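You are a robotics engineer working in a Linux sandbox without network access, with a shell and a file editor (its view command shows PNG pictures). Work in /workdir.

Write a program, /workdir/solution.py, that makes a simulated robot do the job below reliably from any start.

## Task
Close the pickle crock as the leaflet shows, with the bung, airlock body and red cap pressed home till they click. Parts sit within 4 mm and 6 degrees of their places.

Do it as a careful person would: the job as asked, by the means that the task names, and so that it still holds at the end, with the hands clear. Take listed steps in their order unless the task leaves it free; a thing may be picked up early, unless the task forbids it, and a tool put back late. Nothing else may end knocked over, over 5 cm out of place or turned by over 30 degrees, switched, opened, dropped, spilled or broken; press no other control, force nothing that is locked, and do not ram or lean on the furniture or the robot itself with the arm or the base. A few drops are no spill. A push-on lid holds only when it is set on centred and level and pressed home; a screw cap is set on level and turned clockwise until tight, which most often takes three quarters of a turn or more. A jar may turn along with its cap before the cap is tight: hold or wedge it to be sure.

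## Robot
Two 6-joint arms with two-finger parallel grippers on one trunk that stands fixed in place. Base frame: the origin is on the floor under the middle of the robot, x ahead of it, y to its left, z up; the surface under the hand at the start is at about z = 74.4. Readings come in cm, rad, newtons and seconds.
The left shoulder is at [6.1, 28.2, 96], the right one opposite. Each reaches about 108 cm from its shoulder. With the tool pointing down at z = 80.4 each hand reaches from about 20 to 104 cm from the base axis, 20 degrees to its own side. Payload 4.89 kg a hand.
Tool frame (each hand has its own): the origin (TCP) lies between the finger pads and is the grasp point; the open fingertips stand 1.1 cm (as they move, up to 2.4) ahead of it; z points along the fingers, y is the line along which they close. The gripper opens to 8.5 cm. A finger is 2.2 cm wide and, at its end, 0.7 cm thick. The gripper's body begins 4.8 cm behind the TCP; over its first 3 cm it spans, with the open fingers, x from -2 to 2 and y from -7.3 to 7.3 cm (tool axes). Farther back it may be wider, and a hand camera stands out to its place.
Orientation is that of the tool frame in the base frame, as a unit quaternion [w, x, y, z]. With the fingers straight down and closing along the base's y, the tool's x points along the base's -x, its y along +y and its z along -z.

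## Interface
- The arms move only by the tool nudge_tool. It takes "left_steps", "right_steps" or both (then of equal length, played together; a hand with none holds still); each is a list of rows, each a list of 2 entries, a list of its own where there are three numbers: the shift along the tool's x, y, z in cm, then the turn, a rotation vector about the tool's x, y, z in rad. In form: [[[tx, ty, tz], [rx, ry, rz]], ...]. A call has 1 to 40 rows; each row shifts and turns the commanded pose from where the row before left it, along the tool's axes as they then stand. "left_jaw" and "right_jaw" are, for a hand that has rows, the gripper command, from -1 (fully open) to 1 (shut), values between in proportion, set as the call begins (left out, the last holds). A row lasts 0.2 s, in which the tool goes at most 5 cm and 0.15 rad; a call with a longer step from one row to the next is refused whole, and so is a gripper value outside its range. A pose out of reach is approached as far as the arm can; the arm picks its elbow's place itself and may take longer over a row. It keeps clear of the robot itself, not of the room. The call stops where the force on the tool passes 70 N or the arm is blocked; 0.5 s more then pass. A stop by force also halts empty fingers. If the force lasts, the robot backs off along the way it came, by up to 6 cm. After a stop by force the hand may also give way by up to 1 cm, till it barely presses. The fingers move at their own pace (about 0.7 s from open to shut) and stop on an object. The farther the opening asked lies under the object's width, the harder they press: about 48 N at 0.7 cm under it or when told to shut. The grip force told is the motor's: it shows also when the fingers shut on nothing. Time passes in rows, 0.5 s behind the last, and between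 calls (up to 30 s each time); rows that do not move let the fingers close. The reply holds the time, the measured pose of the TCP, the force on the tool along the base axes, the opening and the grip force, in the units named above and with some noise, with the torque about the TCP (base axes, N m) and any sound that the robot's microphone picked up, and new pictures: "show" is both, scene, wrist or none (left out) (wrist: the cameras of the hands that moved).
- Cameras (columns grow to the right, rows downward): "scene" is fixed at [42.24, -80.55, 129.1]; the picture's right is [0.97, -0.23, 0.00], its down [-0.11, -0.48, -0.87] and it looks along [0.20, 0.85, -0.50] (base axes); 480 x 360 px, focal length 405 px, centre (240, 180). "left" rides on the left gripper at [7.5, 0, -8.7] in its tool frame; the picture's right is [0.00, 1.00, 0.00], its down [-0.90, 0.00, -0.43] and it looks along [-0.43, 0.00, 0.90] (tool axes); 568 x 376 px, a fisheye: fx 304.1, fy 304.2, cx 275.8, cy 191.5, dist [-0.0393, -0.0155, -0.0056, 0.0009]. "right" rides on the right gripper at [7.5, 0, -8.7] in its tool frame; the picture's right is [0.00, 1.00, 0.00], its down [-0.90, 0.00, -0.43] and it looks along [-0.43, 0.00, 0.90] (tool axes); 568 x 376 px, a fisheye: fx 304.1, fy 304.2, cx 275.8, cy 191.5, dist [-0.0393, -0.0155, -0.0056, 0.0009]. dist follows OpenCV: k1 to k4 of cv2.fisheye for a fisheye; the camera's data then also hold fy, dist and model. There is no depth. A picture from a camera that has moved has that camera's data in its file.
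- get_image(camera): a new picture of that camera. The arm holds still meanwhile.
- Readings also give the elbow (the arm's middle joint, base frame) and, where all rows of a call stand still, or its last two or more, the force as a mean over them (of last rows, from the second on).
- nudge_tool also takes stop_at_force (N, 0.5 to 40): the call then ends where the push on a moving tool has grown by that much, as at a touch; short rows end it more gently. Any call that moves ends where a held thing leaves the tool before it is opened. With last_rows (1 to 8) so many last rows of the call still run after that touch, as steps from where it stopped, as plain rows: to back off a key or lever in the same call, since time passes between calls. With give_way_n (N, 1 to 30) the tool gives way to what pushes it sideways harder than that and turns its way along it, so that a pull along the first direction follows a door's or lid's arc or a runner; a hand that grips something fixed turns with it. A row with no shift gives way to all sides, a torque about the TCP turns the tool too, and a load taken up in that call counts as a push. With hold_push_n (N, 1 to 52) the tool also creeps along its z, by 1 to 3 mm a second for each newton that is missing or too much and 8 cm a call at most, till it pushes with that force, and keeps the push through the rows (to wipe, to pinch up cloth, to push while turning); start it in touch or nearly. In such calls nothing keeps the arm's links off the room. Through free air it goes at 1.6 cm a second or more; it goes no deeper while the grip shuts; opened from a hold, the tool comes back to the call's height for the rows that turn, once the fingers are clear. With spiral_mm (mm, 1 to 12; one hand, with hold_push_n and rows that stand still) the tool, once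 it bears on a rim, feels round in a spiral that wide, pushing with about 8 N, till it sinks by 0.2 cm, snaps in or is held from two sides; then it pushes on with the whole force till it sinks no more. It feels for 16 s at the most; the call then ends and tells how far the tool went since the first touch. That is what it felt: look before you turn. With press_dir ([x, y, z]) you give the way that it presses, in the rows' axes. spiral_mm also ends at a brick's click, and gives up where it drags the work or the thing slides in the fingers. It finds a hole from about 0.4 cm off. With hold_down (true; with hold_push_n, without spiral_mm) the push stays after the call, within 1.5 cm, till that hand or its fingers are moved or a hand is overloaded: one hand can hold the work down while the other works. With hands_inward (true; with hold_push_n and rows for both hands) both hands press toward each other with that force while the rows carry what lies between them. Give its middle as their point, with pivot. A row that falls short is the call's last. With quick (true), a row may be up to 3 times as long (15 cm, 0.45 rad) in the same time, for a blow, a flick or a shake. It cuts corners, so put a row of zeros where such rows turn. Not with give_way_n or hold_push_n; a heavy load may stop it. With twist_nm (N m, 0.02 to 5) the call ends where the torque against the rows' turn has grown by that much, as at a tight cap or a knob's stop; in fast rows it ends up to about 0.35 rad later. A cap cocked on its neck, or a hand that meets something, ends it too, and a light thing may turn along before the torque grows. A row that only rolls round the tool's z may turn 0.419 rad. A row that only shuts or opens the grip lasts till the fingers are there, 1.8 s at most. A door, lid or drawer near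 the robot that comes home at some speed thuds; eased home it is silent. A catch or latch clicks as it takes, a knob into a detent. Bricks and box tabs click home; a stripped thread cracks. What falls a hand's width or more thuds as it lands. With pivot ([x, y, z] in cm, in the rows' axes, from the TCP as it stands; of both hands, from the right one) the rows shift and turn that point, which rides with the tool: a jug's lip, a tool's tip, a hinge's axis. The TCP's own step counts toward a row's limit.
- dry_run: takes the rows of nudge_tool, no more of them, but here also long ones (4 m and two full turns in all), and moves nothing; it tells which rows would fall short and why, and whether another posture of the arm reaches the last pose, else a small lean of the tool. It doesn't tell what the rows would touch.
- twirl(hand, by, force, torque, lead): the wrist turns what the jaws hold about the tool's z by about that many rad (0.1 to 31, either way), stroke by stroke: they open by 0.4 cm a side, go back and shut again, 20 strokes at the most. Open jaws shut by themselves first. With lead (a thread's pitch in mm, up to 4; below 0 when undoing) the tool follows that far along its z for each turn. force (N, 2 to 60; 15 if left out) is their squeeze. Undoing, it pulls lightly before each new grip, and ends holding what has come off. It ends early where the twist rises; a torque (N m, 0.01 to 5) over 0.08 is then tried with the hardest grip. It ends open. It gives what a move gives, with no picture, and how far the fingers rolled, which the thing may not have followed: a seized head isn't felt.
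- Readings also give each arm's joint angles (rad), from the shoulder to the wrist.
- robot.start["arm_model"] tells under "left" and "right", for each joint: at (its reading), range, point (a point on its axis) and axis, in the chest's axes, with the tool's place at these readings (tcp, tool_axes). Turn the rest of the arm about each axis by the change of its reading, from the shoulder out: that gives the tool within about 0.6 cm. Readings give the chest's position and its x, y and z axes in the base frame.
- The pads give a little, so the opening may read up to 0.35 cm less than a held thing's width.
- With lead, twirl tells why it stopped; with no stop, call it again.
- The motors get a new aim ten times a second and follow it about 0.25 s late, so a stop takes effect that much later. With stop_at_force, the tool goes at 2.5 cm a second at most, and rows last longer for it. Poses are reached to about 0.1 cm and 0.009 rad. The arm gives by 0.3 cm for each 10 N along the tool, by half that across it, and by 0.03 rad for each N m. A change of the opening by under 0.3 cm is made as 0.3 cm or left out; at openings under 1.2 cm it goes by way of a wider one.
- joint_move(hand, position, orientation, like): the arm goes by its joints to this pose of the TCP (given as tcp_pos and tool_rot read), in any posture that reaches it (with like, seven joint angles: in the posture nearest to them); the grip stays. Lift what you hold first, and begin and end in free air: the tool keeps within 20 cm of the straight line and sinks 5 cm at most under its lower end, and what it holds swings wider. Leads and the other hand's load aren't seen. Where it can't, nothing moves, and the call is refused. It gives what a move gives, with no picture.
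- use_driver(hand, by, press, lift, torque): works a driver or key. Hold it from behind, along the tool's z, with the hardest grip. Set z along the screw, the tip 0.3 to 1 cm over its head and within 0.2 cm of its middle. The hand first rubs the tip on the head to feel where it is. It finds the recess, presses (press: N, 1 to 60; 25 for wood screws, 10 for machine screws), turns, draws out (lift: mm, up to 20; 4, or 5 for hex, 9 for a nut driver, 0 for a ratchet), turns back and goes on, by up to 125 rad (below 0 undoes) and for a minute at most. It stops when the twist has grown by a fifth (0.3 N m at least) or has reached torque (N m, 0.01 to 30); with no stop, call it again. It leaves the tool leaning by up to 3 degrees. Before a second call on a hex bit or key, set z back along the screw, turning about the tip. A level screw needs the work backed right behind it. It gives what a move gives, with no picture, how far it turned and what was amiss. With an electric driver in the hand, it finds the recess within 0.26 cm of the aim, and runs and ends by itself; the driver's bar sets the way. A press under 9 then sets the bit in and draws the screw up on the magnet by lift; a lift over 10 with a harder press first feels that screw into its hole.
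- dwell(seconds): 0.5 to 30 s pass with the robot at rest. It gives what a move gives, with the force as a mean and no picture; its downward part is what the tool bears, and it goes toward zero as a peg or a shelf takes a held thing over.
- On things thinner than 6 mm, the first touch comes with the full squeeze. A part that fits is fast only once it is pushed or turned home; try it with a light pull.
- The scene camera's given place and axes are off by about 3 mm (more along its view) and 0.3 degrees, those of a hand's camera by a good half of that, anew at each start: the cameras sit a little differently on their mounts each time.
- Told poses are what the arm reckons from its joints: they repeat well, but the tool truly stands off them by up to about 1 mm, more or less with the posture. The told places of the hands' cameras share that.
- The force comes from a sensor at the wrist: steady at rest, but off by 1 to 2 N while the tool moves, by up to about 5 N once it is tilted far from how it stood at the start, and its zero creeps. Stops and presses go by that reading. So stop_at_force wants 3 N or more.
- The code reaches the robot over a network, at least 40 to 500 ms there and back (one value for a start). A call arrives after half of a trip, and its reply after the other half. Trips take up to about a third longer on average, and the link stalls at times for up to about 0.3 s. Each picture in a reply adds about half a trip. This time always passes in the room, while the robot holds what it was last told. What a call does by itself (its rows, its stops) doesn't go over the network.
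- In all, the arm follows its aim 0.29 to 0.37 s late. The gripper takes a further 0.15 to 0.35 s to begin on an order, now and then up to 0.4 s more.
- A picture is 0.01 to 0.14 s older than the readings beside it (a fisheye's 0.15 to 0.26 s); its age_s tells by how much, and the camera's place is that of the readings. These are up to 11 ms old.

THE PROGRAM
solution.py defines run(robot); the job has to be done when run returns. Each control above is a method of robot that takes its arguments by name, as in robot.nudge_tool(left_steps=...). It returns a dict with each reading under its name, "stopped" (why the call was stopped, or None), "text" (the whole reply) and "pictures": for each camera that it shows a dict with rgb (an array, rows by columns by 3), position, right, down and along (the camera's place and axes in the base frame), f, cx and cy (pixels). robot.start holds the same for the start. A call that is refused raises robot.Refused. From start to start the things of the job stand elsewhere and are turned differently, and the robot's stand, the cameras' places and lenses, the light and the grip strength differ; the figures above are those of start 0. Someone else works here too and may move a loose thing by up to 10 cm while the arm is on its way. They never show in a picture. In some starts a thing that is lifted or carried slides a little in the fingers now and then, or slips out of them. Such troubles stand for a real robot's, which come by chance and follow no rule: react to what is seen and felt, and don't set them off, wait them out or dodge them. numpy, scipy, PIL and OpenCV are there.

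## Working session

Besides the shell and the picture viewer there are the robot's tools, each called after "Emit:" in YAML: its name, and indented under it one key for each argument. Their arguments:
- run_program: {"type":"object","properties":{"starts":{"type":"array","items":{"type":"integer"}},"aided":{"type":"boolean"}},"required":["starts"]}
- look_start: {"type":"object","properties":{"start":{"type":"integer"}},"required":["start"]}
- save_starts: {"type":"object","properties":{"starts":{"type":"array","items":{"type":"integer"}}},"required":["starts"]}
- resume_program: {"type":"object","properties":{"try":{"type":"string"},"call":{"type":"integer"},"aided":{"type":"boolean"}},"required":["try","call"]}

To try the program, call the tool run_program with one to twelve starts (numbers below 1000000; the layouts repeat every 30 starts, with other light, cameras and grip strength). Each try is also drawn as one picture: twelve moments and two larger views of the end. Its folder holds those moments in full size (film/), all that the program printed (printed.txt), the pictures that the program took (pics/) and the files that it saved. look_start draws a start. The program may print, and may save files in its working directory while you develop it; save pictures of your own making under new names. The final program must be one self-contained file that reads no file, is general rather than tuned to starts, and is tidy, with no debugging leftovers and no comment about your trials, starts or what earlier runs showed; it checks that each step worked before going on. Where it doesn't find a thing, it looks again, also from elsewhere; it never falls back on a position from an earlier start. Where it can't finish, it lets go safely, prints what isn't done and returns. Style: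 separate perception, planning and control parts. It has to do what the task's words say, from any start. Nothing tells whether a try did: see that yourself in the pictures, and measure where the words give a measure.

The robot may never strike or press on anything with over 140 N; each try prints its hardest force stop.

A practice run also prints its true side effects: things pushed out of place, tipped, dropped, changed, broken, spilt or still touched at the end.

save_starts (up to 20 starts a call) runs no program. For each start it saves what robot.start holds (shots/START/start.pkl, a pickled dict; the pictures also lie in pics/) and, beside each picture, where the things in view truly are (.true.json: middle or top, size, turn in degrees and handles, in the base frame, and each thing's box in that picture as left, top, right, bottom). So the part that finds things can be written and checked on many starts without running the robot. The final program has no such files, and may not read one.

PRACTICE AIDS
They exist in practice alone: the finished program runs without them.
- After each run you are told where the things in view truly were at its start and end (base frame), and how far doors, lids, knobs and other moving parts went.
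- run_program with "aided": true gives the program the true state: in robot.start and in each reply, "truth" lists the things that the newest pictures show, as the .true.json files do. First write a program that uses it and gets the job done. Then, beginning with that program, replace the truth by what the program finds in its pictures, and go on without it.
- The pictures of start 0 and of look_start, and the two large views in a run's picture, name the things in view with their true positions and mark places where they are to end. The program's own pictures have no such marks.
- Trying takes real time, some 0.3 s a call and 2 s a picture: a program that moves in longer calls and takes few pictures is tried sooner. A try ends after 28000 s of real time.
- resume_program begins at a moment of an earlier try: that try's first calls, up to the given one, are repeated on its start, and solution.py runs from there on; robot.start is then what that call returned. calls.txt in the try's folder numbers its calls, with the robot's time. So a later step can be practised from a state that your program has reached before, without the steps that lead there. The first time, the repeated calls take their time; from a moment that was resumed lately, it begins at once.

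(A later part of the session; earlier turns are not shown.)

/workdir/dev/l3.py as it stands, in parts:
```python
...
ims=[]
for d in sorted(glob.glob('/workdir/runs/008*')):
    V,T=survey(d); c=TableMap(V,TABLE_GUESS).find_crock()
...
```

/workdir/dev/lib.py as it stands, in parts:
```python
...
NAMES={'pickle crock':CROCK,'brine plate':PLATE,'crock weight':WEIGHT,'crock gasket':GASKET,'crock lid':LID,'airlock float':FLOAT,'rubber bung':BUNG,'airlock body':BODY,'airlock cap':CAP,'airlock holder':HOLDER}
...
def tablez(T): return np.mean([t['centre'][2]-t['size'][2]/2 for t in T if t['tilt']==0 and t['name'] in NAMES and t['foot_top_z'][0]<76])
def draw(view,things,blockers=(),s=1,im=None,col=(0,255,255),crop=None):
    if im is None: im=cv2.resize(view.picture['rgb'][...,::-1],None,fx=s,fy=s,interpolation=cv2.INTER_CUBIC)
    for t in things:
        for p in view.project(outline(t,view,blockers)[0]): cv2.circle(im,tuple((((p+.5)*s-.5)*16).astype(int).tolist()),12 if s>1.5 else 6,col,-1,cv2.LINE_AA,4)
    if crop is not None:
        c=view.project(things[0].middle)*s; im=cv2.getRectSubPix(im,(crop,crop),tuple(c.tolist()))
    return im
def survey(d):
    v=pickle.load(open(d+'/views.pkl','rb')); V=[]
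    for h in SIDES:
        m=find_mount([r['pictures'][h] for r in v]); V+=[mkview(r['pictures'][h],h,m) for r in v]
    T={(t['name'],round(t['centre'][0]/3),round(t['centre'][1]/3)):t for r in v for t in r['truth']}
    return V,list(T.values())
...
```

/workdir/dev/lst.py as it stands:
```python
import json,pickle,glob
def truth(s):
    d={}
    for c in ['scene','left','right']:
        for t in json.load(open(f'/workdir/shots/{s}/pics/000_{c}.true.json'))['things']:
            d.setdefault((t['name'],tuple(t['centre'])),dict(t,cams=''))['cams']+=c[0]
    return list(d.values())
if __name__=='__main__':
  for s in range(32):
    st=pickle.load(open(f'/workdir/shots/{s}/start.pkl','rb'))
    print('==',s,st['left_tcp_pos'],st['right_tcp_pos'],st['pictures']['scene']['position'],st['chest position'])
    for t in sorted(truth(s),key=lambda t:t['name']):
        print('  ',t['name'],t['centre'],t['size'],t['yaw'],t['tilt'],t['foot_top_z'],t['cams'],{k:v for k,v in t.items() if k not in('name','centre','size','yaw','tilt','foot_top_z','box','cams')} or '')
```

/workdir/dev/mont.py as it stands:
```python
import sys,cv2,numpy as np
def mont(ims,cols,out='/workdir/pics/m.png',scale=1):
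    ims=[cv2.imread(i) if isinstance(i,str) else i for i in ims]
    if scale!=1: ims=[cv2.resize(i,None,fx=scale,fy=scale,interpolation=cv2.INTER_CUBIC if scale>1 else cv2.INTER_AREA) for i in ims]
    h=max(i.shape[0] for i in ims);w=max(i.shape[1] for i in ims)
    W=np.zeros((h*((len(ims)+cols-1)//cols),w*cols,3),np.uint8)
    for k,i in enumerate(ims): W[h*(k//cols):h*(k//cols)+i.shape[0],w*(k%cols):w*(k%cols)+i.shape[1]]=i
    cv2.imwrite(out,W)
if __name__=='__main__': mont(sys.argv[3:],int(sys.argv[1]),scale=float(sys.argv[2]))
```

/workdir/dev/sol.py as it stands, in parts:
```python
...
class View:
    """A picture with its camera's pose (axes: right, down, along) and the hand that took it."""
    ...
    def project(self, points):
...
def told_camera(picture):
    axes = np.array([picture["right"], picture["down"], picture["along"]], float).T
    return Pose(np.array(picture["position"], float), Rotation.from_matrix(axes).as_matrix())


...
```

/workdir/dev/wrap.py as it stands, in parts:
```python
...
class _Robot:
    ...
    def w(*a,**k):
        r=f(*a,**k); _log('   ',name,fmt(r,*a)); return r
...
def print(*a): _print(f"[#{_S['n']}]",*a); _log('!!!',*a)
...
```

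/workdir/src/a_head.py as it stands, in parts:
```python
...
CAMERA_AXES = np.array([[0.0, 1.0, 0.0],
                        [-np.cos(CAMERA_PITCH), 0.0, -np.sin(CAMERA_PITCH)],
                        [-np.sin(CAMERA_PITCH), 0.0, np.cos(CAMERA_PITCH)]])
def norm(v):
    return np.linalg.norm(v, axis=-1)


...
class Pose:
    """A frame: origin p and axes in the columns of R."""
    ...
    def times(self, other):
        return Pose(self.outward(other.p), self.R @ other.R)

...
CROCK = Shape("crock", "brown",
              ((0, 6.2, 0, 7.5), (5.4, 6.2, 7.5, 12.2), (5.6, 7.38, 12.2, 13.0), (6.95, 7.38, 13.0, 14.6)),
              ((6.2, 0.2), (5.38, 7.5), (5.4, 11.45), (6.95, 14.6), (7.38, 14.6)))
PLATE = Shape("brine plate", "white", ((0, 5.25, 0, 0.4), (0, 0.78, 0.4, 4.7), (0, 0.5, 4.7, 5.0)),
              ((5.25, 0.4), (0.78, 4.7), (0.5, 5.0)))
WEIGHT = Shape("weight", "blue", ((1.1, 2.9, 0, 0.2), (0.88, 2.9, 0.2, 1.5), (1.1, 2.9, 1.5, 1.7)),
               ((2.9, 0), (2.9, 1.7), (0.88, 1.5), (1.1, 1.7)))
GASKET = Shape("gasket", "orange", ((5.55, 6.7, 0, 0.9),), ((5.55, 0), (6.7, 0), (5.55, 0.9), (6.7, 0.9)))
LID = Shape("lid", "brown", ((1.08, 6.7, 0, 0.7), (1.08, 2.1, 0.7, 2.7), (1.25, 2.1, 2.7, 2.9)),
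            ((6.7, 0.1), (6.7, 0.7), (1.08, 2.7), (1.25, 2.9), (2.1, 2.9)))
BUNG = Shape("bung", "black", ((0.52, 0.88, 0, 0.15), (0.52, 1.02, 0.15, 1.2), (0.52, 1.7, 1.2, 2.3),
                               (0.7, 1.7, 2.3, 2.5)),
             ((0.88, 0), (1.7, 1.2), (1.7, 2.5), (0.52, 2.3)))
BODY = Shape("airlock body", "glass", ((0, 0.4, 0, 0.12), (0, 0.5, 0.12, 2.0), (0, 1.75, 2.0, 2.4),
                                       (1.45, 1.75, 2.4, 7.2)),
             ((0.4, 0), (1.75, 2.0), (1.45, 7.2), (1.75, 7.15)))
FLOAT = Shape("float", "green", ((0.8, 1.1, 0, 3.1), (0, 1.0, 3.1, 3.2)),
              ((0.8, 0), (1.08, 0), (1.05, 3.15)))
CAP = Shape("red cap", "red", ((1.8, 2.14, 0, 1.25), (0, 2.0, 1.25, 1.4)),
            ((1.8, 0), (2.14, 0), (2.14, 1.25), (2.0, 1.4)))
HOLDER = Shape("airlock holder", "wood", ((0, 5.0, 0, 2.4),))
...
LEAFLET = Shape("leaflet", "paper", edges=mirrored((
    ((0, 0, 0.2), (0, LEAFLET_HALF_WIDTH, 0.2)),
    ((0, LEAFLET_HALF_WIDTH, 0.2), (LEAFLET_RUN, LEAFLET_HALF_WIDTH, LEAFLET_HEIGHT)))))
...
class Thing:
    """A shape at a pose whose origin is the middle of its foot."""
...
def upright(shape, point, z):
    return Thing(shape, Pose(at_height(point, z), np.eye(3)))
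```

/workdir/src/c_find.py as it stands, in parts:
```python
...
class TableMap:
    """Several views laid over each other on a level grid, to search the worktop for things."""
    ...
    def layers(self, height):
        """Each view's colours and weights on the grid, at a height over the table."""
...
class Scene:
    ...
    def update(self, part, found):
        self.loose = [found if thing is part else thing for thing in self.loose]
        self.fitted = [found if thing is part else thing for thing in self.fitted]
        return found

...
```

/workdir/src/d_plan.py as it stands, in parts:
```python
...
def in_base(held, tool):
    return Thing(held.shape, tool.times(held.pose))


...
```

```bash
cd /workdir && sed -n 1,75p runs/009_start0/log.txt | cut -c1-190; echo ...; grep -n -A12 "^#12[89] " runs/009_start0/log.txt | cut -c1-190; grep -B1 -A1 "blocked" runs/009_start0/log.txt | cut -c1-250 | head -8
```

```text
#1 t2.8 l survey>move_together n10  [72.0, 42.04, 107.98] F [-0.3, -0.7, 0.2] w 8.51 0.1   
#2 t5.6 l survey>move_together n9  [71.99, 14.03, 107.95] F [0.5, 0.7, -0.1] w 8.51 0.2   
#3 t8.4 l survey>move_together n9  [46.03, 14.04, 108.0] F [0.0, 0.3, 0.0] w 8.51 0.1   
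#4 t11.3 l survey>move_together n9  [46.01, 41.99, 108.02] F [0.3, -1.1, -0.2] w 8.51 0.0   
#5 t13.3 l survey>move_together n5  [36.08, 42.0, 109.98] F [0.9, 0.1, 0.0] w 8.51 0.1   
    read_scene table 74.29 crock[63.7  4.5]; asket[78.  25.6]; lid[ 80.7 -10.4]; plate[66.  40.1]; eight[46.6  9.5]; eight[44.4 37.8]; d cap[ 64.8 -33.1]; float[ 91.7 -20.4]; bung[76.3  2.9]
#6 t25.7 l pick>travel>follow n15  [66.03, 40.05, 84.74] F [-0.2, -0.3, 0.2] w 3.2 0.2   
#7 t26.9 l pick>look>look n2  [66.02, 40.05, 84.73] F [-0.5, -0.1, 0.2] w 3.2 0.1   
    find_near brine plate@[66.1  39.98 76.79] lean0 ERR[ 0.1   0.08 -0.11] truetilt0 moved[ 0.07 -0.09  0.  ] sc0.42
#8 t28.2 l pick>move n1  [66.14, 39.95, 83.29] F [0.1, 0.1, 0.6] w 3.2 0.0   
#9 t31.5 l pick>lower n12  [66.07, 39.97, 79.29] F [0.2, 0.2, 0.7] w 3.2 0.0   
#10 t33.3 l pick>take n2  [66.07, 39.97, 79.28] F [-0.1, -0.1, 1.1] w 1.57 30.9   
#11 t35.4 l pick>rise n6  [66.03, 39.96, 84.77] F [0.2, -0.1, -0.7] w 1.57 31.0   
#12 t39.0 l fit>set_in>line_up>travel>follow n14  [66.02, 3.83, 97.86] F [0.1, 0.5, -0.8] w 1.57 32.0   
#13 t40.3 l fit>set_in>line_up>look>look n2  [66.02, 3.84, 97.85] F [0.1, 0.7, -0.8] w 1.57 31.3   
    find_in_hand brine plate@[65.7   3.92 95.41] lean1 ERR[0.   0.02 0.01] truetilt1 moved[ 0.36 -0.   -0.05] sc0.51
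    find_near crock@[63.63  4.49 81.59] lean0 ERR[ 0.03  0.09 -0.11] truetilt0 moved[-0.06  0.01  0.  ] sc0.49
#14 t42.1 l fit>set_in>move n3  [63.92, 4.39, 95.11] F [-0.1, -0.1, -0.3] w 1.57 31.1   
#15 t48.0 l fit>set_in>lower n26  [64.08, 4.32, 86.91] F [0.0, 0.5, 1.3] w 1.57 31.1  stopped in row 26 (left hand): the force on the tool changed 
#16 t49.7 l fit>let_go n2  [64.03, 4.35, 86.88] F [-0.1, 0.3, 0.9] w 2.48 0.2   
#17 t52.8 l fit>rise n11  [64.04, 4.33, 99.33] F [-0.1, 0.0, -0.4] w 2.48 0.2   
#18 t54.5 l fit>follow n1  [66.46, 3.75, 99.31] F [0.2, -0.2, -0.1] w 8.51 0.0   
#19 t55.8 l fit>look>look n2  [66.46, 3.75, 99.31] F [0.1, -0.3, 0.2] w 8.51 0.1   
    find_near brine plate@[63.68  4.43 84.29] lean0 ERR[ 0.08  0.03 -0.11] truetilt0 moved[ 0.05 -0.06  0.  ] sc0.31
#20 t59.3 l pick>travel>follow n11  [46.63, 9.5, 82.46] F [-0.4, 0.0, -0.2] w 7.43 0.1   
#21 t60.6 l pick>look>look n2  [46.63, 9.5, 82.47] F [-0.5, -0.1, 0.1] w 7.43 0.0   
    find_near weight@[46.67  9.51 75.14] lean0 ERR[ 0.07  0.01 -0.16] truetilt0 moved[ 0.05 -0.03  0.  ] sc0.53
#22 t62.1 l pick>move n2  [46.65, 9.49, 80.99] F [0.6, 0.2, 0.4] w 7.43 0.0   
#23 t65.3 l pick>lower n12  [46.7, 9.46, 77.01] F [0.3, 0.3, 1.0] w 7.43 0.1   
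#24 t67.7 l pick>take n2  [46.69, 9.46, 77.01] F [-0.2, 0.5, 1.2] w 5.6 37.8   
#25 t69.7 l pick>rise n6  [46.67, 9.46, 82.6] F [0.3, -0.2, -1.4] w 5.6 37.8   
#26 t72.6 l fit>set_in>line_up>travel>follow n10  [63.79, 4.45, 93.64] F [0.0, -0.2, -0.5] w 5.6 37.3   
#27 t73.8 l fit>set_in>line_up>look>look n2  [63.77, 4.45, 93.65] F [0.4, -0.1, -0.3] w 5.6 37.8   
    find_in_hand weight@[63.75  4.45 91.79] lean0 ERR[ 0.15  0.05 -0.11] truetilt0 moved[-0.01 -0.   -0.01] sc0.45
    find_near crock@[63.85  4.51 81.59] lean0 ERR[ 0.25  0.11 -0.11] truetilt0 moved[0.22 0.02 0.  ] sc0.31
    find_near brine plate@[63.68  4.44 84.29] lean0 ERR[ 0.08  0.04 -0.11] truetilt0 moved[-0.22 -0.01  0.  ] sc0.37
#28 t75.3 l fit>set_in>move n1  [63.75, 4.44, 92.83] F [0.1, 0.3, 0.1] w 5.6 38.0   
#29 t81.1 l fit>set_in>lower n25  [63.78, 4.44, 85.02] F [0.6, -0.4, 0.0] w 5.6 36.7  stopped in row 25 (left hand): the force on the tool changed 
#30 t82.7 l fit>let_go n2  [63.77, 4.44, 85.04] F [0.5, 0.7, 0.4] w 6.35 0.0   
#31 t85.4 l fit>rise n9  [63.72, 4.46, 95.14] F [-0.5, -0.2, 0.4] w 6.35 0.0   
#32 t87.1 l fit>follow n1  [63.72, 4.45, 95.15] F [-0.2, -0.4, 0.0] w 8.51 0.1   
#33 t88.3 l fit>look>look n2  [63.72, 4.45, 95.14] F [-0.3, -0.2, 0.3] w 8.51 0.2   
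    find_near weight@[63.73  4.45 83.04] lean0 ERR[ 0.13  0.05 -0.26] truetilt0 moved[0.05 0.01 0.  ] sc0.50
#34 t92.5 l pick>travel>follow n14  [44.29, 37.79, 82.5] F [0.1, 0.0, 0.6] w 7.43 0.1   
#35 t93.7 l pick>look>look n2  [44.3, 37.79, 82.5] F [-0.1, 0.1, 0.6] w 7.43 0.2   
    find_near weight@[44.52 37.76 75.14] lean0 ERR[ 0.12  0.06 -0.16] truetilt0 moved[ 0.09 -0.05  0.  ] sc0.52
#36 t95.2 l pick>move n2  [44.47, 37.73, 81.01] F [0.3, -1.1, 1.1] w 7.43 0.0   
#37 t98.5 l pick>lower n12  [44.4, 37.69, 77.0] F [-0.1, 0.6, 0.9] w 7.43 0.1   
#38 t100.8 l pick>take n2  [44.39, 37.69, 77.01] F [-0.2, 0.3, 0.8] w 5.72 46.3   
#39 t102.7 l pick>rise n6  [44.39, 37.66, 82.33] F [0.2, -0.1, -0.2] w 4.97 0.1  stopped in row 6 (left hand): the held thing left the tool;  
!!! Looking again: the weight slipped out of the fingers.
#40 t105.5 l clear_away>park>travel>follow n10  [35.99, 41.96, 109.96] F [0.5, -0.3, 0.5] w 4.97 0.0   
#41 t108.6 l survey>move_together n11  [72.04, 42.1, 107.96] F [-0.2, 0.2, 0.8] w 8.51 0.0   
#42 t111.4 l survey>move_together n9  [72.07, 14.06, 108.0] F [-0.1, 1.2, 0.7] w 8.51 0.0   
#43 t114.2 l survey>move_together n9  [46.01, 14.04, 107.94] F [0.3, -0.9, 0.7] w 8.51 0.0   
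#44 t117.0 l survey>move_together n9  [45.99, 42.03, 107.95] F [-0.3, -0.6, 0.6] w 8.51 0.0   
#45 t119.0 l survey>move_together n5  [36.02, 41.96, 109.92] F [0.6, -0.3, 0.2] w 8.51 0.1   
    read_scene table 74.29 crock[63.7  4.5]; plate[63.5  4.4]; eight[63.6  4.4]; asket[77.9 25.6]; lid[ 80.7 -10.4]; eight[44.3 38. ]; d cap[ 64.8 -33.1]; float[ 91.7 -20.4]; bung[76.3  3. ]
#46 t128.4 l next_part>inspect>look_at>travel>follow n10  [45.89, 37.97, 84.55] F [0.5, -0.5, 0.5] w 8.51 0.0   
#47 t129.6 l next_part>inspect>look_at>look>look n2  [45.89, 37.99, 84.55] F [0.4, -0.8, 0.6] w 8.51 0.1   
#48 t133.6 l next_part>inspect>look_at>travel>follow n14  [44.34, 39.44, 84.55] F [0.3, 0.0, 0.5] w 8.51 0.0   
#49 t134.8 l next_part>inspect>look_at>look>look n2  [44.33, 39.44, 84.56] F [0.2, 0.4, 0.5] w 8.51 0.0   
#50 t138.8 l pick>travel>follow n12  [44.41, 37.89, 82.42] F [0.5, -0.5, 0.6] w 7.43 0.0   
#51 t140.0 l pick>look>look n2  [44.41, 37.9, 82.43] F [0.3, -0.6, 0.9] w 7.43 0.1   
    find_near weight@[44.39 37.89 75.14] lean0 ERR[ 0.09  0.09 -0.16] truetilt0 moved[ 0.   -0.01  0.  ] sc0.51
#52 t141.3 l pick>move n1  [44.44, 37.89, 80.96] F [0.5, 0.3, 0.3] w 7.43 0.0   
#53 t144.5 l pick>lower n12  [44.45, 37.87, 77.01] F [0.0, -0.6, 0.3] w 7.43 0.0   
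#54 t147.0 l pick>take n2  [44.45, 37.86, 77.02] F [0.2, -0.6, 0.6] w 5.69 42.1   
#55 t149.1 l pick>rise n6  [44.45, 37.89, 82.54] F [0.6, 0.2, -0.5] w 5.69 41.9   
#56 t153.0 l fit>set_in>line_up>travel>follow n15  [63.69, 4.43, 93.71] F [-0.1, -0.1, -0.4] w 5.69 41.5   
#57 t154.2 l fit>set_in>line_up>look>look n2  [63.68, 4.43, 93.7] F [-0.4, 0.1, 0.0] w 5.69 42.0   
    find_in_hand weight@[63.64  4.44 91.9 ] lean1 ERR[ 0.04  0.04 -0.  ] truetilt0 moved[-0.01 -0.   -0.07] sc0.49
    find_near crock@[63.84  4.39 81.59] lean0 ERR[ 0.24 -0.01 -0.11] truetilt0 moved[ 0.15 -0.09  0.  ] sc0.30
    find_near brine plate@[63.64  4.44 84.29] lean0 ERR[ 0.04  0.04 -0.11] truetilt0 moved[-0.03  0.13  0.  ] sc0.33
#58 t155.7 l fit>set_in>move n1  [63.79, 4.51, 92.79] F [-0.4, -0.1, -0.5] w 5.69 41.8   
...
160:#128 t328.8 r fit>set_in>line_up>look>look n2  [63.8, 4.52, 97.0] F [-0.5, -0.4, -0.3] w 3.28 23.4   
161-    find_in_hand bung@[63.83  4.52 93.83] lean2 ERR[ 0.03  0.02 -0.27] truetilt0 moved[-0.05 -0.01  0.57] sc0.41
162-    find_near crock@[63.63  4.45 81.59] lean0 ERR[ 0.03  0.05 -0.11] truetilt0 moved[ 0.02 -0.03  0.  ] sc0.57
163-    find_near lid@[63.78  4.49 89.64] lean0 ERR[ 0.08 -0.01 -0.16] truetilt0 moved[-0.02  0.02  0.  ] sc0.45
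164:#129 t330.2 r fit>set_in>move n1  [63.67, 4.44, 96.79] F [-0.1, -0.1, -0.2] w 3.28 23.6   
165-#130 t332.5 r fit>set_in>lower n9  [63.68, 4.46, 95.0] F [0.5, 0.8, -1.3] w 3.28 23.4  stopped in row 8 (right hand): the force on the tool changed 
166-#131 t333.8 r fit>set_in>lower n4  [63.68, 4.47, 95.0] F [-0.2, 0.4, 0.4] w 3.28 23.7  stopped in row 3 (right hand): the force on the tool changed 
167-#132 t336.2 r fit>press_home>push n8 {'hold_push_n': 15.0} [63.66, 4.49, 94.79] F [-2.8, -1.2, 15.8] w 3.28 23.0   
168-#133 t338.7 r fit>press_home>push n8 {'hold_push_n': 28.0} [63.72, 4.51, 94.17] F [-0.1, -0.1, 25.9] w 3.28 23.9   
169-#134 t341.3 r fit>press_home>push n8 {'hold_push_n': 40.0} [63.73, 4.51, 93.54] F [-2.1, -1.1, 39.0] w 3.28 23.3   
170-#135 t343.7 r fit>press_home>push n8 {'hold_push_n': 52.0} [63.73, 4.51, 93.53] F [-7.0, -2.7, 52.5] w 3.28 23.3   
171-#136 t346.2 r fit>let_go n2  [63.75, 4.51, 93.54] F [-0.4, 0.1, 0.1] w 4.28 0.1   
172-#137 t348.2 r fit>rise n6  [63.67, 4.44, 99.06] F [-0.4, 0.5, -0.4] w 4.32 0.0   
173-#138 t350.0 r fit>follow n1  [63.68, 4.45, 98.96] F [-0.5, 0.4, -0.1] w 8.28 0.1   
174-#139 t351.2 r fit>look>look n2  [63.68, 4.45, 98.96] F [-0.5, 0.2, -0.2] w 8.51 0.0   
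175-    find_near bung@[63.99  4.63 91.14] lean0 ERR[ 0.19  0.13 -0.56] truetilt1 moved[0.21 0.14 0.  ] sc0.53
176-!!! Looking again: the bung did not click.
#152 t398.4 r next_part>inspect>look_at>change_hand>park>travel>follow n1  [36.01, -41.94, 110.08] F [0.0, 0.3, 0.1] w 8.51 0.0   
#153 t401.1 l next_part>inspect>look_at>travel>follow n20  [58.46, 62.83, 110.31] F [0.1, -0.1, 0.4] w 8.51 0.0  stopped in row 10 (left hand): the arm was blocked; the comm 
!!! Looking again: the left hand did not get where it was sent (stopped in row 10 (left hand): the arm was blocked; the commanded pose is now the measured one).
#154 t403.8 l clear_away>park>travel>follow n9  [35.93, 42.01, 109.96] F [0.9, 0.3, 1.0] w 8.51 0.0   
--
    read_scene table 74.29 crock[63.7  4.5]; plate[63.5  4.5]; eight[63.6  4.4]; eight[63.8  4.6]; asket[63.8  4.6]; lid[63.9  4.5]; d cap[ 64.8 -33.1]; float[ 91.7 -20.3]; bung[63.3 73.8]L57;  body[ 52.8 -16.6]L90; aflet[88.7 18.6]; older[ 78.4 -26.
#160 t426.6 l next_part>inspect>look_at>travel>follow n18  [54.35, 62.6, 110.19] F [-0.1, -0.3, 0.8] w 8.51 0.1  stopped in row 9 (left hand): the arm was blocked; the comma 
!!! Looking again: the left hand did not get where it was sent (stopped in row 9 (left hand): the arm was blocked; the commanded pose is now the measured one).
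```

```bash
cd /workdir && cat > dev/lg.sh <<'E'
#!/bin/bash
# lg.sh run from to
awk -v a=$2 -v b=$3 '/^#/{n=substr($1,2)+0} n>=a&&n<=b' /workdir/runs/$1*/log.txt | sed -e 's/fit>set_in>//; s/line_up>//; s/travel>follow/go/; s/look>look/look/; s/stopped in row \([0-9]*\) ([a-z]* hand): the force on the tool changed.*/TOUCH\1/; s/truetilt/tt/; s/find_//; s/  */ /g' | cut -c1-${4:-150}
E
chmod +x dev/lg.sh; dev/lg.sh 009_start13 6 12; echo; dev/lg.sh 009_start4 9 11; dev/lg.sh 009_start4 65 70; echo; dev/lg.sh 009_start0 82 84; dev/lg.sh 009_start0 108 127; grep -h find_in_hand runs/009*/log.txt | cut -c17-140;  grep -h cpu runs/009*/log.txt
```

```text
#6 t28.4 l pick>go n16 [64.68, 25.35, 85.25] F [0.9, -0.3, 0.5] w 3.15 0.1 
#7 t29.8 l pick>look n2 [64.69, 25.35, 85.28] F [0.9, -0.5, 0.4] w 3.15 0.0 
 near brine plate@[64.75 25.32 77.22] lean0 ERR[ 0.05 0.02 -0.08] tt0 moved[ 0.07 -0.01 0. ] sc0.46
#8 t31.8 l pick>move n2 [64.74, 25.27, 83.79] F [0.4, 0.1, -0.1] w 3.15 0.1 
#9 t35.2 l pick>lower n12 [64.77, 25.28, 79.76] F [1.3, -0.5, 0.5] w 3.15 0.0 
#10 t37.1 l pick>take n2 [64.76, 25.28, 79.76] F [0.9, -0.8, 0.6] w 0.72 0.0 
#11 t38.9 l pick>take n1 [64.76, 25.28, 79.76] F [0.6, -0.4, 0.9] w 3.12 0.0 
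#12 t41.1 l pick>rise n6 [64.73, 25.28, 85.36] F [1.0, -0.5, 0.2] w 3.12 0.0 
!!! Looking again: the fingers did not get hold of the brine plate.

#9 t33.3 l pick>lower n12 [58.9, 7.51, 78.49] F [-0.4, -0.6, 0.2] w 3.12 0.0 
#10 t35.1 l pick>take n2 [58.89, 7.52, 78.5] F [0.0, -0.3, 0.2] w 1.59 48.0 
#11 t37.4 l pick>rise n6 [58.95, 7.47, 84.02] F [-0.2, -0.2, -0.6] w 0.68 0.0 stopped in row 6 (left hand): the held thing left the tool; 
!!! Looking again: the brine plate slipped out of the fingers.
#65 t181.4 l pick>look n2 [88.4, 7.46, 81.78] F [0.1, -0.3, -0.1] w 2.72 0.2 
 near gasket@[88.41 1.39 73.92] lean0 ERR[ 0.01 -0.01 -0.08] tt0 moved[0.01 0.1 0. ] sc0.57
#66 t183.3 l pick>move n2 [88.4, 7.47, 80.31] F [-0.1, -0.4, 0.4] w 2.72 0.1 
#67 t186.5 l pick>lower n12 [88.41, 7.47, 76.3] F [-0.3, -0.2, 0.0] w 2.72 0.0 
#68 t188.1 l pick>take n2 [88.41, 7.47, 76.3] F [0.0, -0.4, 0.4] w 0.28 0.0 
#69 t189.8 l pick>take n1 [88.41, 7.47, 76.31] F [-0.2, -0.5, 0.1] w 2.68 0.1 
#70 t191.8 l pick>rise n6 [88.37, 7.48, 81.87] F [0.1, -0.7, -0.8] w 2.68 0.1 
!!! Looking again: the fingers did not get hold of the gasket.

#82 t211.3 r pick>lower n12 [80.64, -10.26, 77.66] F [-0.4, 0.2, 0.0] w 5.83 0.1 
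#83 t213.8 r pick>take n2 [80.64, -10.28, 77.66] F [-0.9, 0.9, 0.1] w 4.16 47.1 
#84 t216.0 r pick>rise n6 [80.61, -10.3, 83.21] F [-0.3, -0.2, -0.6] w 3.17 0.0 stopped in row 6 (right hand): the held thing left the tool; 
!!! Looking again: the lid slipped out of the fingers.
#108 t281.9 r fit>look n2 [65.95, 5.78, 97.57] F [-0.3, -0.1, 0.0] w 8.51 0.0 
 near lid@[63.78 4.5 89.64] lean0 ERR[ 0.08 0. -0.16] tt0 moved[0.18 0.02 0. ] sc0.44
#109 t287.6 r pick>go n20 [76.57, 2.69, 83.81] F [0.0, 0.4, 0.0] w 5.0 0.0 
#110 t288.9 r pick>look n2 [76.57, 2.69, 83.81] F [-0.4, 0.4, 0.1] w 5.0 0.0 
 near bung@[76.1 2.99 75.54] lean0 ERR[-0.1 0.09 -0.16] tt0 moved[-0.16 0.08 0. ] sc0.48
#111 t290.3 r pick>move n2 [76.38, 2.74, 82.3] F [0.1, 0.2, 0.0] w 5.0 0.1 
#112 t293.6 r pick>lower n12 [76.39, 2.78, 78.33] F [0.1, 0.5, 0.5] w 5.0 0.0 
#113 t295.3 r pick>take n2 [76.39, 2.77, 78.35] F [-0.1, 0.6, 1.3] w 3.08 6.6 
#114 t297.3 r pick>rise n6 [76.39, 2.75, 83.91] F [0.0, 0.3, -0.2] w 3.08 6.5 
#115 t299.6 r set_down>go n7 [64.54, -18.31, 83.89] F [0.0, 0.2, -0.3] w 3.08 6.2 
#116 t300.8 r set_down>look n2 [64.53, -18.34, 83.88] F [-0.2, 0.3, -0.1] w 3.08 5.9 
 in_hand bung@[ 64.45 -18.03 81.14] lean3 ERR[-0.05 0.07 -0.06] tt0 moved[ 0.02 -0. -0.07] sc0.39
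#117 t302.7 r set_down>move n2 [64.56, -18.44, 82.33] F [0.1, 0.2, 0.4] w 3.08 5.4 
#118 t306.4 r set_down>lower n14 [64.53, -18.38, 78.31] F [0.0, -0.2, -0.2] w 3.08 6.2 stopped in row 14 (right hand): the force on the tool change 
#119 t308.2 r set_down>let_go n2 [64.54, -18.41, 78.36] F [-0.1, 0.0, -0.2] w 5.04 0.0 
#120 t310.2 r set_down>rise n6 [64.52, -18.43, 83.85] F [0.1, 0.1, -0.2] w 5.04 0.1 
#121 t314.1 r pick>go n14 [64.44, -18.04, 83.56] F [-0.1, 0.4, -0.1] w 5.04 0.0 
#122 t315.4 r pick>look n2 [64.43, -18.03, 83.57] F [-0.1, 0.3, 0.3] w 5.04 0.0 
 near bung@[ 64.47 -18. 75.55] lean0 ERR[ 0.07 -0. -0.15] tt0 moved[ 0.05 -0.06 0. ] sc0.57
#123 t316.8 r pick>move n2 [64.44, -18.0, 82.1] F [-0.2, -0.1, 0.3] w 5.04 0.0 
#124 t320.1 r pick>lower n12 [64.49, -18.02, 78.13] F [-0.1, 0.1, 0.2] w 5.04 0.0 
#125 t321.7 r pick>take n2 [64.49, -18.01, 78.15] F [-0.4, 0.1, 0.5] w 3.04 7.1 
#126 t323.8 r pick>rise n6 [64.47, -18.0, 83.73] F [-0.6, 0.3, -0.4] w 3.04 8.0 
#127 t326.8 r go n10 [63.83, 4.52, 97.0] F [-0.2, -0.1, -0.2] w 3.2 12.4 
 brine plate@[65.7   3.92 95.41] lean1 ERR[0.   0.02 0.01] truetilt1 moved[ 0.36 -0.   -0.05] sc0.51
 weight@[63.75  4.45 91.79] lean0 ERR[ 0.15  0.05 -0.11] truetilt0 moved[-0.01 -0.   -0.01] sc0.45
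 weight@[63.64  4.44 91.9 ] lean1 ERR[ 0.04  0.04 -0.  ] truetilt0 moved[-0.01 -0.   -0.07] sc0.49
 gasket@[63.91  4.37 91.39] lean0 ERR[ 0.11 -0.03 -0.11] truetilt0 moved[-0.  0. -0.] sc0.41
 lid@[65.87  5.69 94.54] lean1 ERR[-0.03 -0.01  0.04] truetilt0 moved[ 0.08 -0.01 -0.13] sc0.45
 bung@[ 64.45 -18.03  81.14] lean3 ERR[-0.05  0.07 -0.06] truetilt0 moved[ 0.02 -0.   -0.07] sc0.39
 bung@[63.83  4.52 93.83] lean2 ERR[ 0.03  0.02 -0.27] truetilt0 moved[-0.05 -0.01  0.57] sc0.41
 brine plate@[85.23 29.01 95.2 ] lean0 ERR[0.03 0.01 0.1 ] truetilt0 moved[ 0.12 -0.01 -0.24] sc0.53
 weight@[82.71 28.96 91.44] lean0 ERR[ 0.11 -0.04  0.04] truetilt0 moved[ 0.04 -0.01 -0.14] sc0.53
 weight@[82.71 28.92 91.42] lean1 ERR[0.11 0.02 0.02] truetilt0 moved[ 0.05 -0.01 -0.16] sc0.52
 gasket@[82.91 29.03 91.  ] lean1 ERR[ 0.01 -0.07 -0.  ] truetilt0 moved[ 0.   -0.03 -0.12] sc0.44
 lid@[85.25 28.85 94.07] lean1 ERR[0.05 0.05 0.07] truetilt0 moved[ 0.09 -0.02 -0.3 ] sc0.46
 bung@[83.16 29.34 93.7 ] lean0 ERR[ 0.36  0.04 -0.4 ] truetilt0 moved[-0.19 -0.01  0.2 ] sc0.36
 brine plate@[57.49  3.73 95.94] lean0 ERR[-0.01  0.03  0.04] truetilt0 moved[ 0.03 -0.01 -0.09] sc0.51
 weight@[55.39  4.98 92.21] lean0 ERR[-0.01 -0.02 -0.09] truetilt0 moved[-0.01 -0.   -0.  ] sc0.46
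 weight@[55.35  5.04 92.09] lean0 ERR[ 0.05  0.04 -0.11] truetilt0 moved[-0.01 -0.01 -0.01] sc0.45
 gasket@[55.25  5.06 91.75] lean0 ERR[ 0.05 -0.04 -0.15] truetilt0 moved[0.01 0.   0.  ] sc0.41
 lid@[57.42  3.82 94.62] lean1 ERR[0.02 0.02 0.02] truetilt0 moved[ 0.05 -0.    0.14] sc0.41
 bung@[55.73  4.79 94.33] lean1 ERR[ 0.33 -0.21 -0.57] truetilt0 moved[-0.42 -0.02  0.51] sc0.39
 brine plate@[ 68.98 -13.59  94.51] lean0 ERR[-0.02  0.01 -0.09] truetilt0 moved[ 0.01 -0.    0.  ] sc0.50
 weight@[ 66.9  -12.33  90.93] lean0 ERR[-0.   -0.03 -0.07] truetilt0 moved[-0.01 -0.01 -0.  ] sc0.45
 weight@[ 66.97 -12.37  90.89] lean0 ERR[-0.03  0.03 -0.11] truetilt0 moved[ 0.   -0.01  0.  ] sc0.44
 gasket@[ 66.91 -12.44  90.1 ] lean0 ERR[ 0.11 -0.04 -0.2 ] truetilt2 moved[-0.06 -0.02  0.49] sc0.40
 lid@[ 69.22 -11.72  93.61] lean1 ERR[-0.08 -0.02  0.01] truetilt0 moved[ 0.07 -0.01 -0.03] sc0.43
 bung@[ 67.32 -12.18  93.08] lean0 ERR[ 0.32  0.12 -0.52] truetilt0 moved[-0.31 -0.01  0.48] sc0.38
cpu 69.172737806
cpu 61.805133608999995
cpu 66.36645701900001
cpu 79.295789888
```

```bash
cd /workdir/dev && cat > w1.py <<'E'
from lib import *
TableMap.YS=np.arange(-90,120,.4); TableMap.XS=np.arange(14,150,.4)
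ims=[]
for d in sorted(glob.glob('/workdir/runs/008*')):
    V,T=survey(d); z=tablez(T); M=TableMap(V,z)
    L=M.layers(0.0); w=sum(x[1]**2 for x in L)+1e-6; im=sum(x[0]*x[1][...,None]**2 for x in L)/w[...,None]
    im=np.ascontiguousarray(im.clip(0,255).astype(np.uint8)[::-1,::-1,::-1])
    for y in range(-80,120,20):
        c=int((120-y)/.4); cv2.line(im,(c,0),(c,12),(0,255,255)); cv2.putText(im,str(y),(c-10,24),0,.35,(0,255,255))
    for x in range(20,150,20):
        c=int((150-x)/.4); cv2.putText(im,str(x),(0,c+3),0,.35,(0,255,255))
    cv2.putText(im,d[-2:],(440,330),0,.7,(0,0,255),2); ims.append(im)
mont(ims,3)
E
python w1.py
```

```text
(no output)
```

View /workdir/pics/m.png

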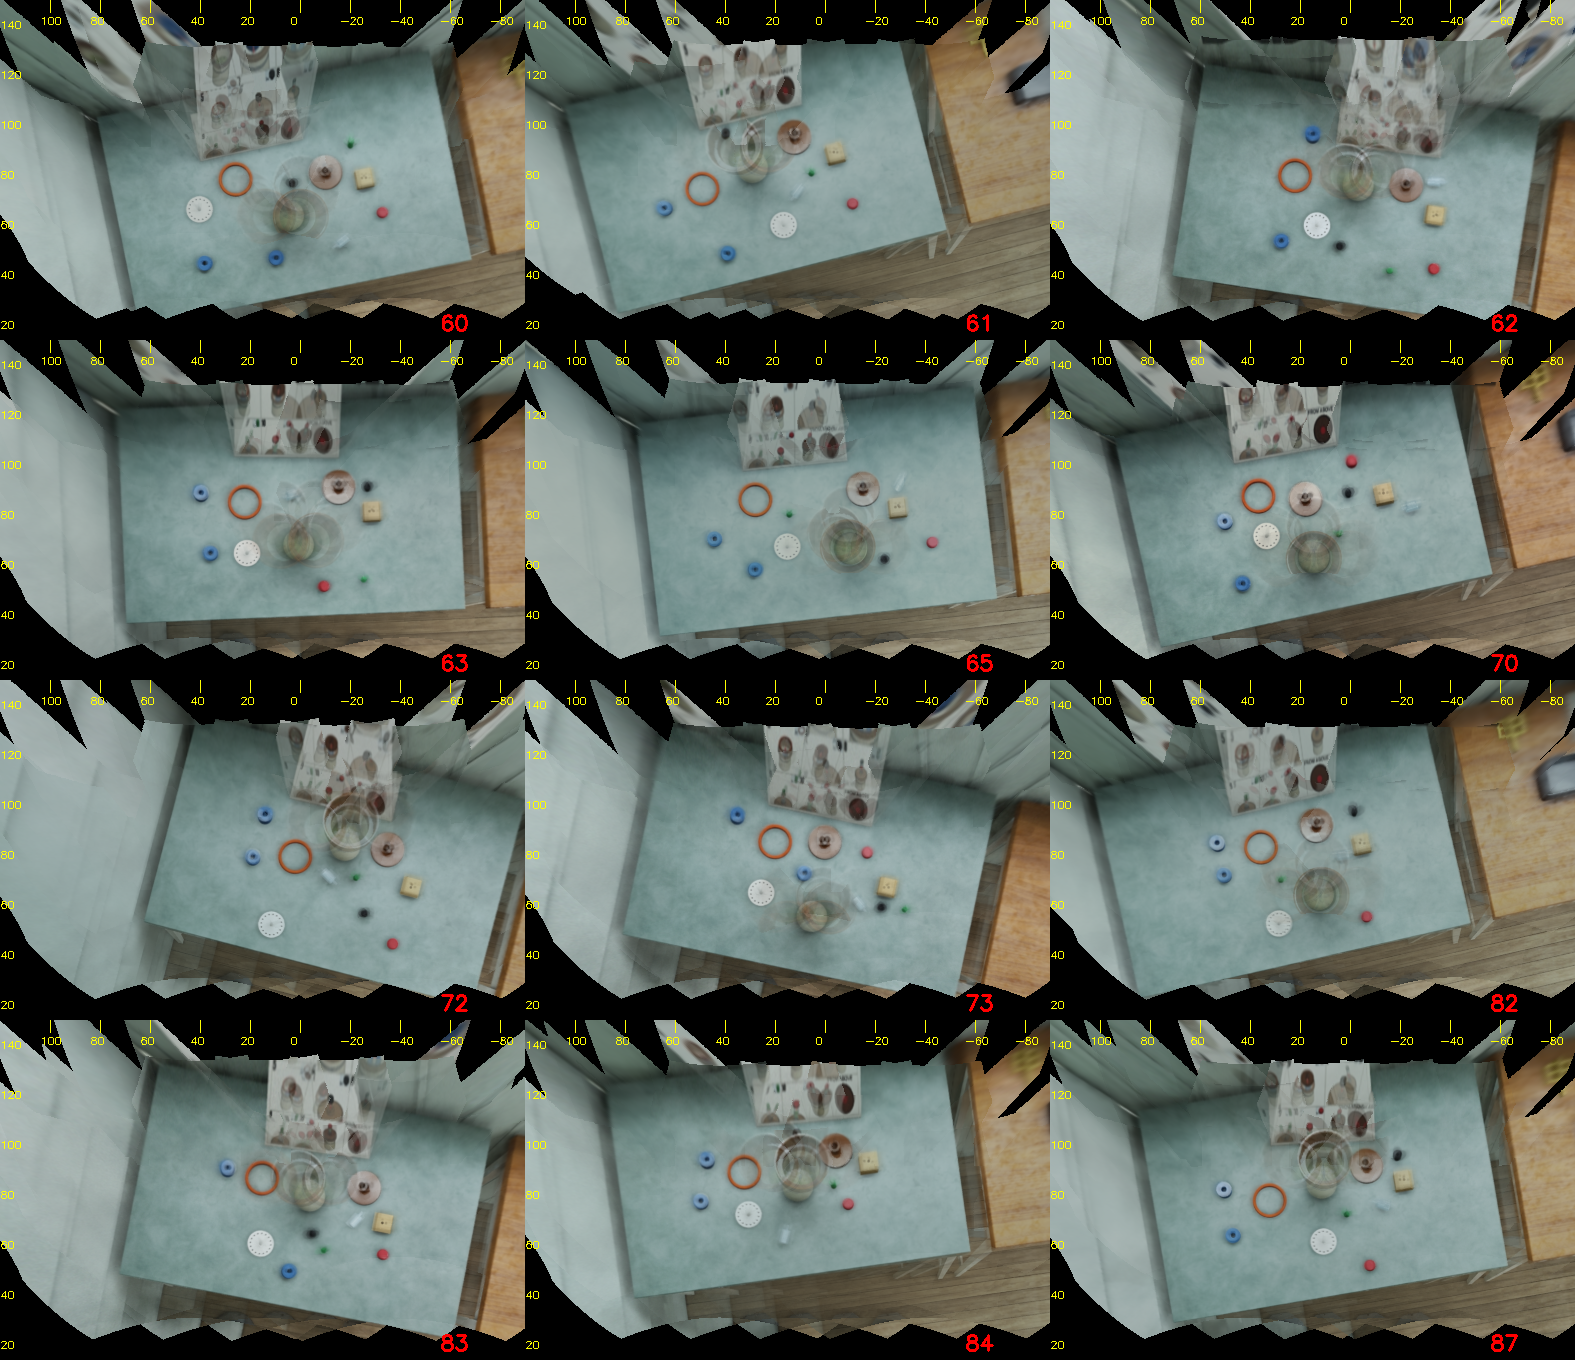

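```bash
cd /workdir/dev && ls ../runs/009_start0/pics | head -20 | tr '\n' ' '; cat >> lib.py <<'E'
SH={s.name:s for s in (CROCK,PLATE,WEIGHT,GASKET,LID,BUNG,BODY,FLOAT,CAP,HOLDER,LEAFLET)}
def unraw(t): return t and Thing(SH[t[0]],Pose(t[1],t[2]))
class Rec:
    def __init__(s,d,r,mounts): s.__dict__.update(r); s.d=d; s.mounts=mounts; s.held=unraw(r['held']); s.stack=[unraw(t) for t in r['stack'] or []]; s.loose=[unraw(t) for t in r['loose'] or []]
    def pic(s,c): return dict(s.rep['pictures'][c],rgb=np.ascontiguousarray(cv2.imread(f'{s.d}/pics/{s.n:03d}_{c}.png')[...,::-1]))
    def view(s,h=None):
        h=h or s.side; p=s.pic(h)
        if h=='scene': return View(p,told_camera(p))
        tool=Pose(np.array(s.rep[h+'_tcp_pos']),told_camera(p).R@CAMERA_AXES)
        return View(p,tool.times(Pose(*s.mounts[h])),tool,s.rep[h+'_grip_width'])
    def true(s,shape,near=None):
        T=[t for t in s.rep.get('truth') or [] if NAMES.get(t['name']) is shape]
        if not T: return None
        return min(T,key=lambda t:0 if near is None else norm(np.array(t['centre'])-near))
def recs(pat):
    out=[]
    for d in sorted(glob.glob('/workdir/runs/'+pat)):
        try: D=pickle.load(open(d+'/rec.pkl','rb'))
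        except FileNotFoundError: continue
        out+=[Rec(d,r,D['mounts']) for r in D['rec']]
    return out
def label(im,t): cv2.putText(im,t,(3,14),0,.5,(0,0,255),1,cv2.LINE_AA); return im
E
cat > v1.py <<'E'
from lib import *
ims=[]
for r in recs('009*'):
    if r.held and r.held.shape is BUNG:
        v=r.view(); t=r.true(BUNG); th=upright(BUNG,t['centre'],t['centre'][2]-1.25); e=in_base(r.held,v.tool)
        print(r.d[-8:],r.n,'expected-true',e.middle-th.middle,v.opening)
        im=cv2.resize((255*(v.picture['rgb'][...,::-1]/255.)**.6).astype(np.uint8),None,fx=3,fy=3,interpolation=cv2.INTER_CUBIC)
        ims+=[cv2.getRectSubPix(im,(390,390),tuple((v.project(th.middle)*3).tolist())),draw(v,[th],s=3,im=im,crop=390)]
mont(ims[::2]+ims[1::2],len(ims)//2,scale=.85)
E
python v1.py; python - <<'E'
import pickle,glob
for d in sorted(glob.glob('/workdir/runs/008*')): print(d[-2:],[r.get('stopped') for r in pickle.load(open(d+'/views.pkl','rb'))],end=' ')
E
```

```text
000_left.json 000_left.png 000_right.json 000_right.png 000_scene.json 000_scene.png 001_left.json 001_left.png 001_right.json 001_right.png 002_left.json 002_left.png 002_right.json 002_right.png 004_left.json 004_left.png 004_right.json 004_right.png 005_left.json 005_left.png 60 [None, None, None, None, None] 61 [None, None, None, None, None] 62 [None, None, None, None, None] 63 [None, None, None, None, None] 65 [None, None, None, None, None] 70 [None, None, None, None, None] 72 [None, None, None, None, None] 73 [None, None, None, None, None] 82 [None, None, None, None, None] 83 [None, None, None, None, None] 84 [None, None, None, None, None] 87 [None, None, None, None, None] [ WARN:0@0.193] global loadsave.cpp:275 findDecoder imread_('/workdir/runs/009_start0/pics/116_right.png'): can't open/read file: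 check file path/integrity
Traceback (most recent call last):
  File "/workdir/dev/v1.py", line 5, in <module>
    v=r.view(); t=r.true(BUNG); th=upright(BUNG,t['centre'],t['centre'][2]-1.25); e=in_base(r.held,v.tool)
  File "/workdir/dev/lib.py", line 52, in view
    h=h or s.side; p=s.pic(h)
                     ~~~~~^^^
  File "/workdir/dev/lib.py", line 50, in pic
    def pic(s,c): return dict(s.rep['pictures'][c],rgb=np.ascontiguousarray(cv2.imread(f'{s.d}/pics/{s.n:03d}_{c}.png')[...,::-1]))
                                                                            ~~~~~~~~~~~~~~~~~~~~~~~~~~~~~~~~~~~~~~~~~~~^^^^^^^^^^
TypeError: 'NoneType' object is not subscriptable
```

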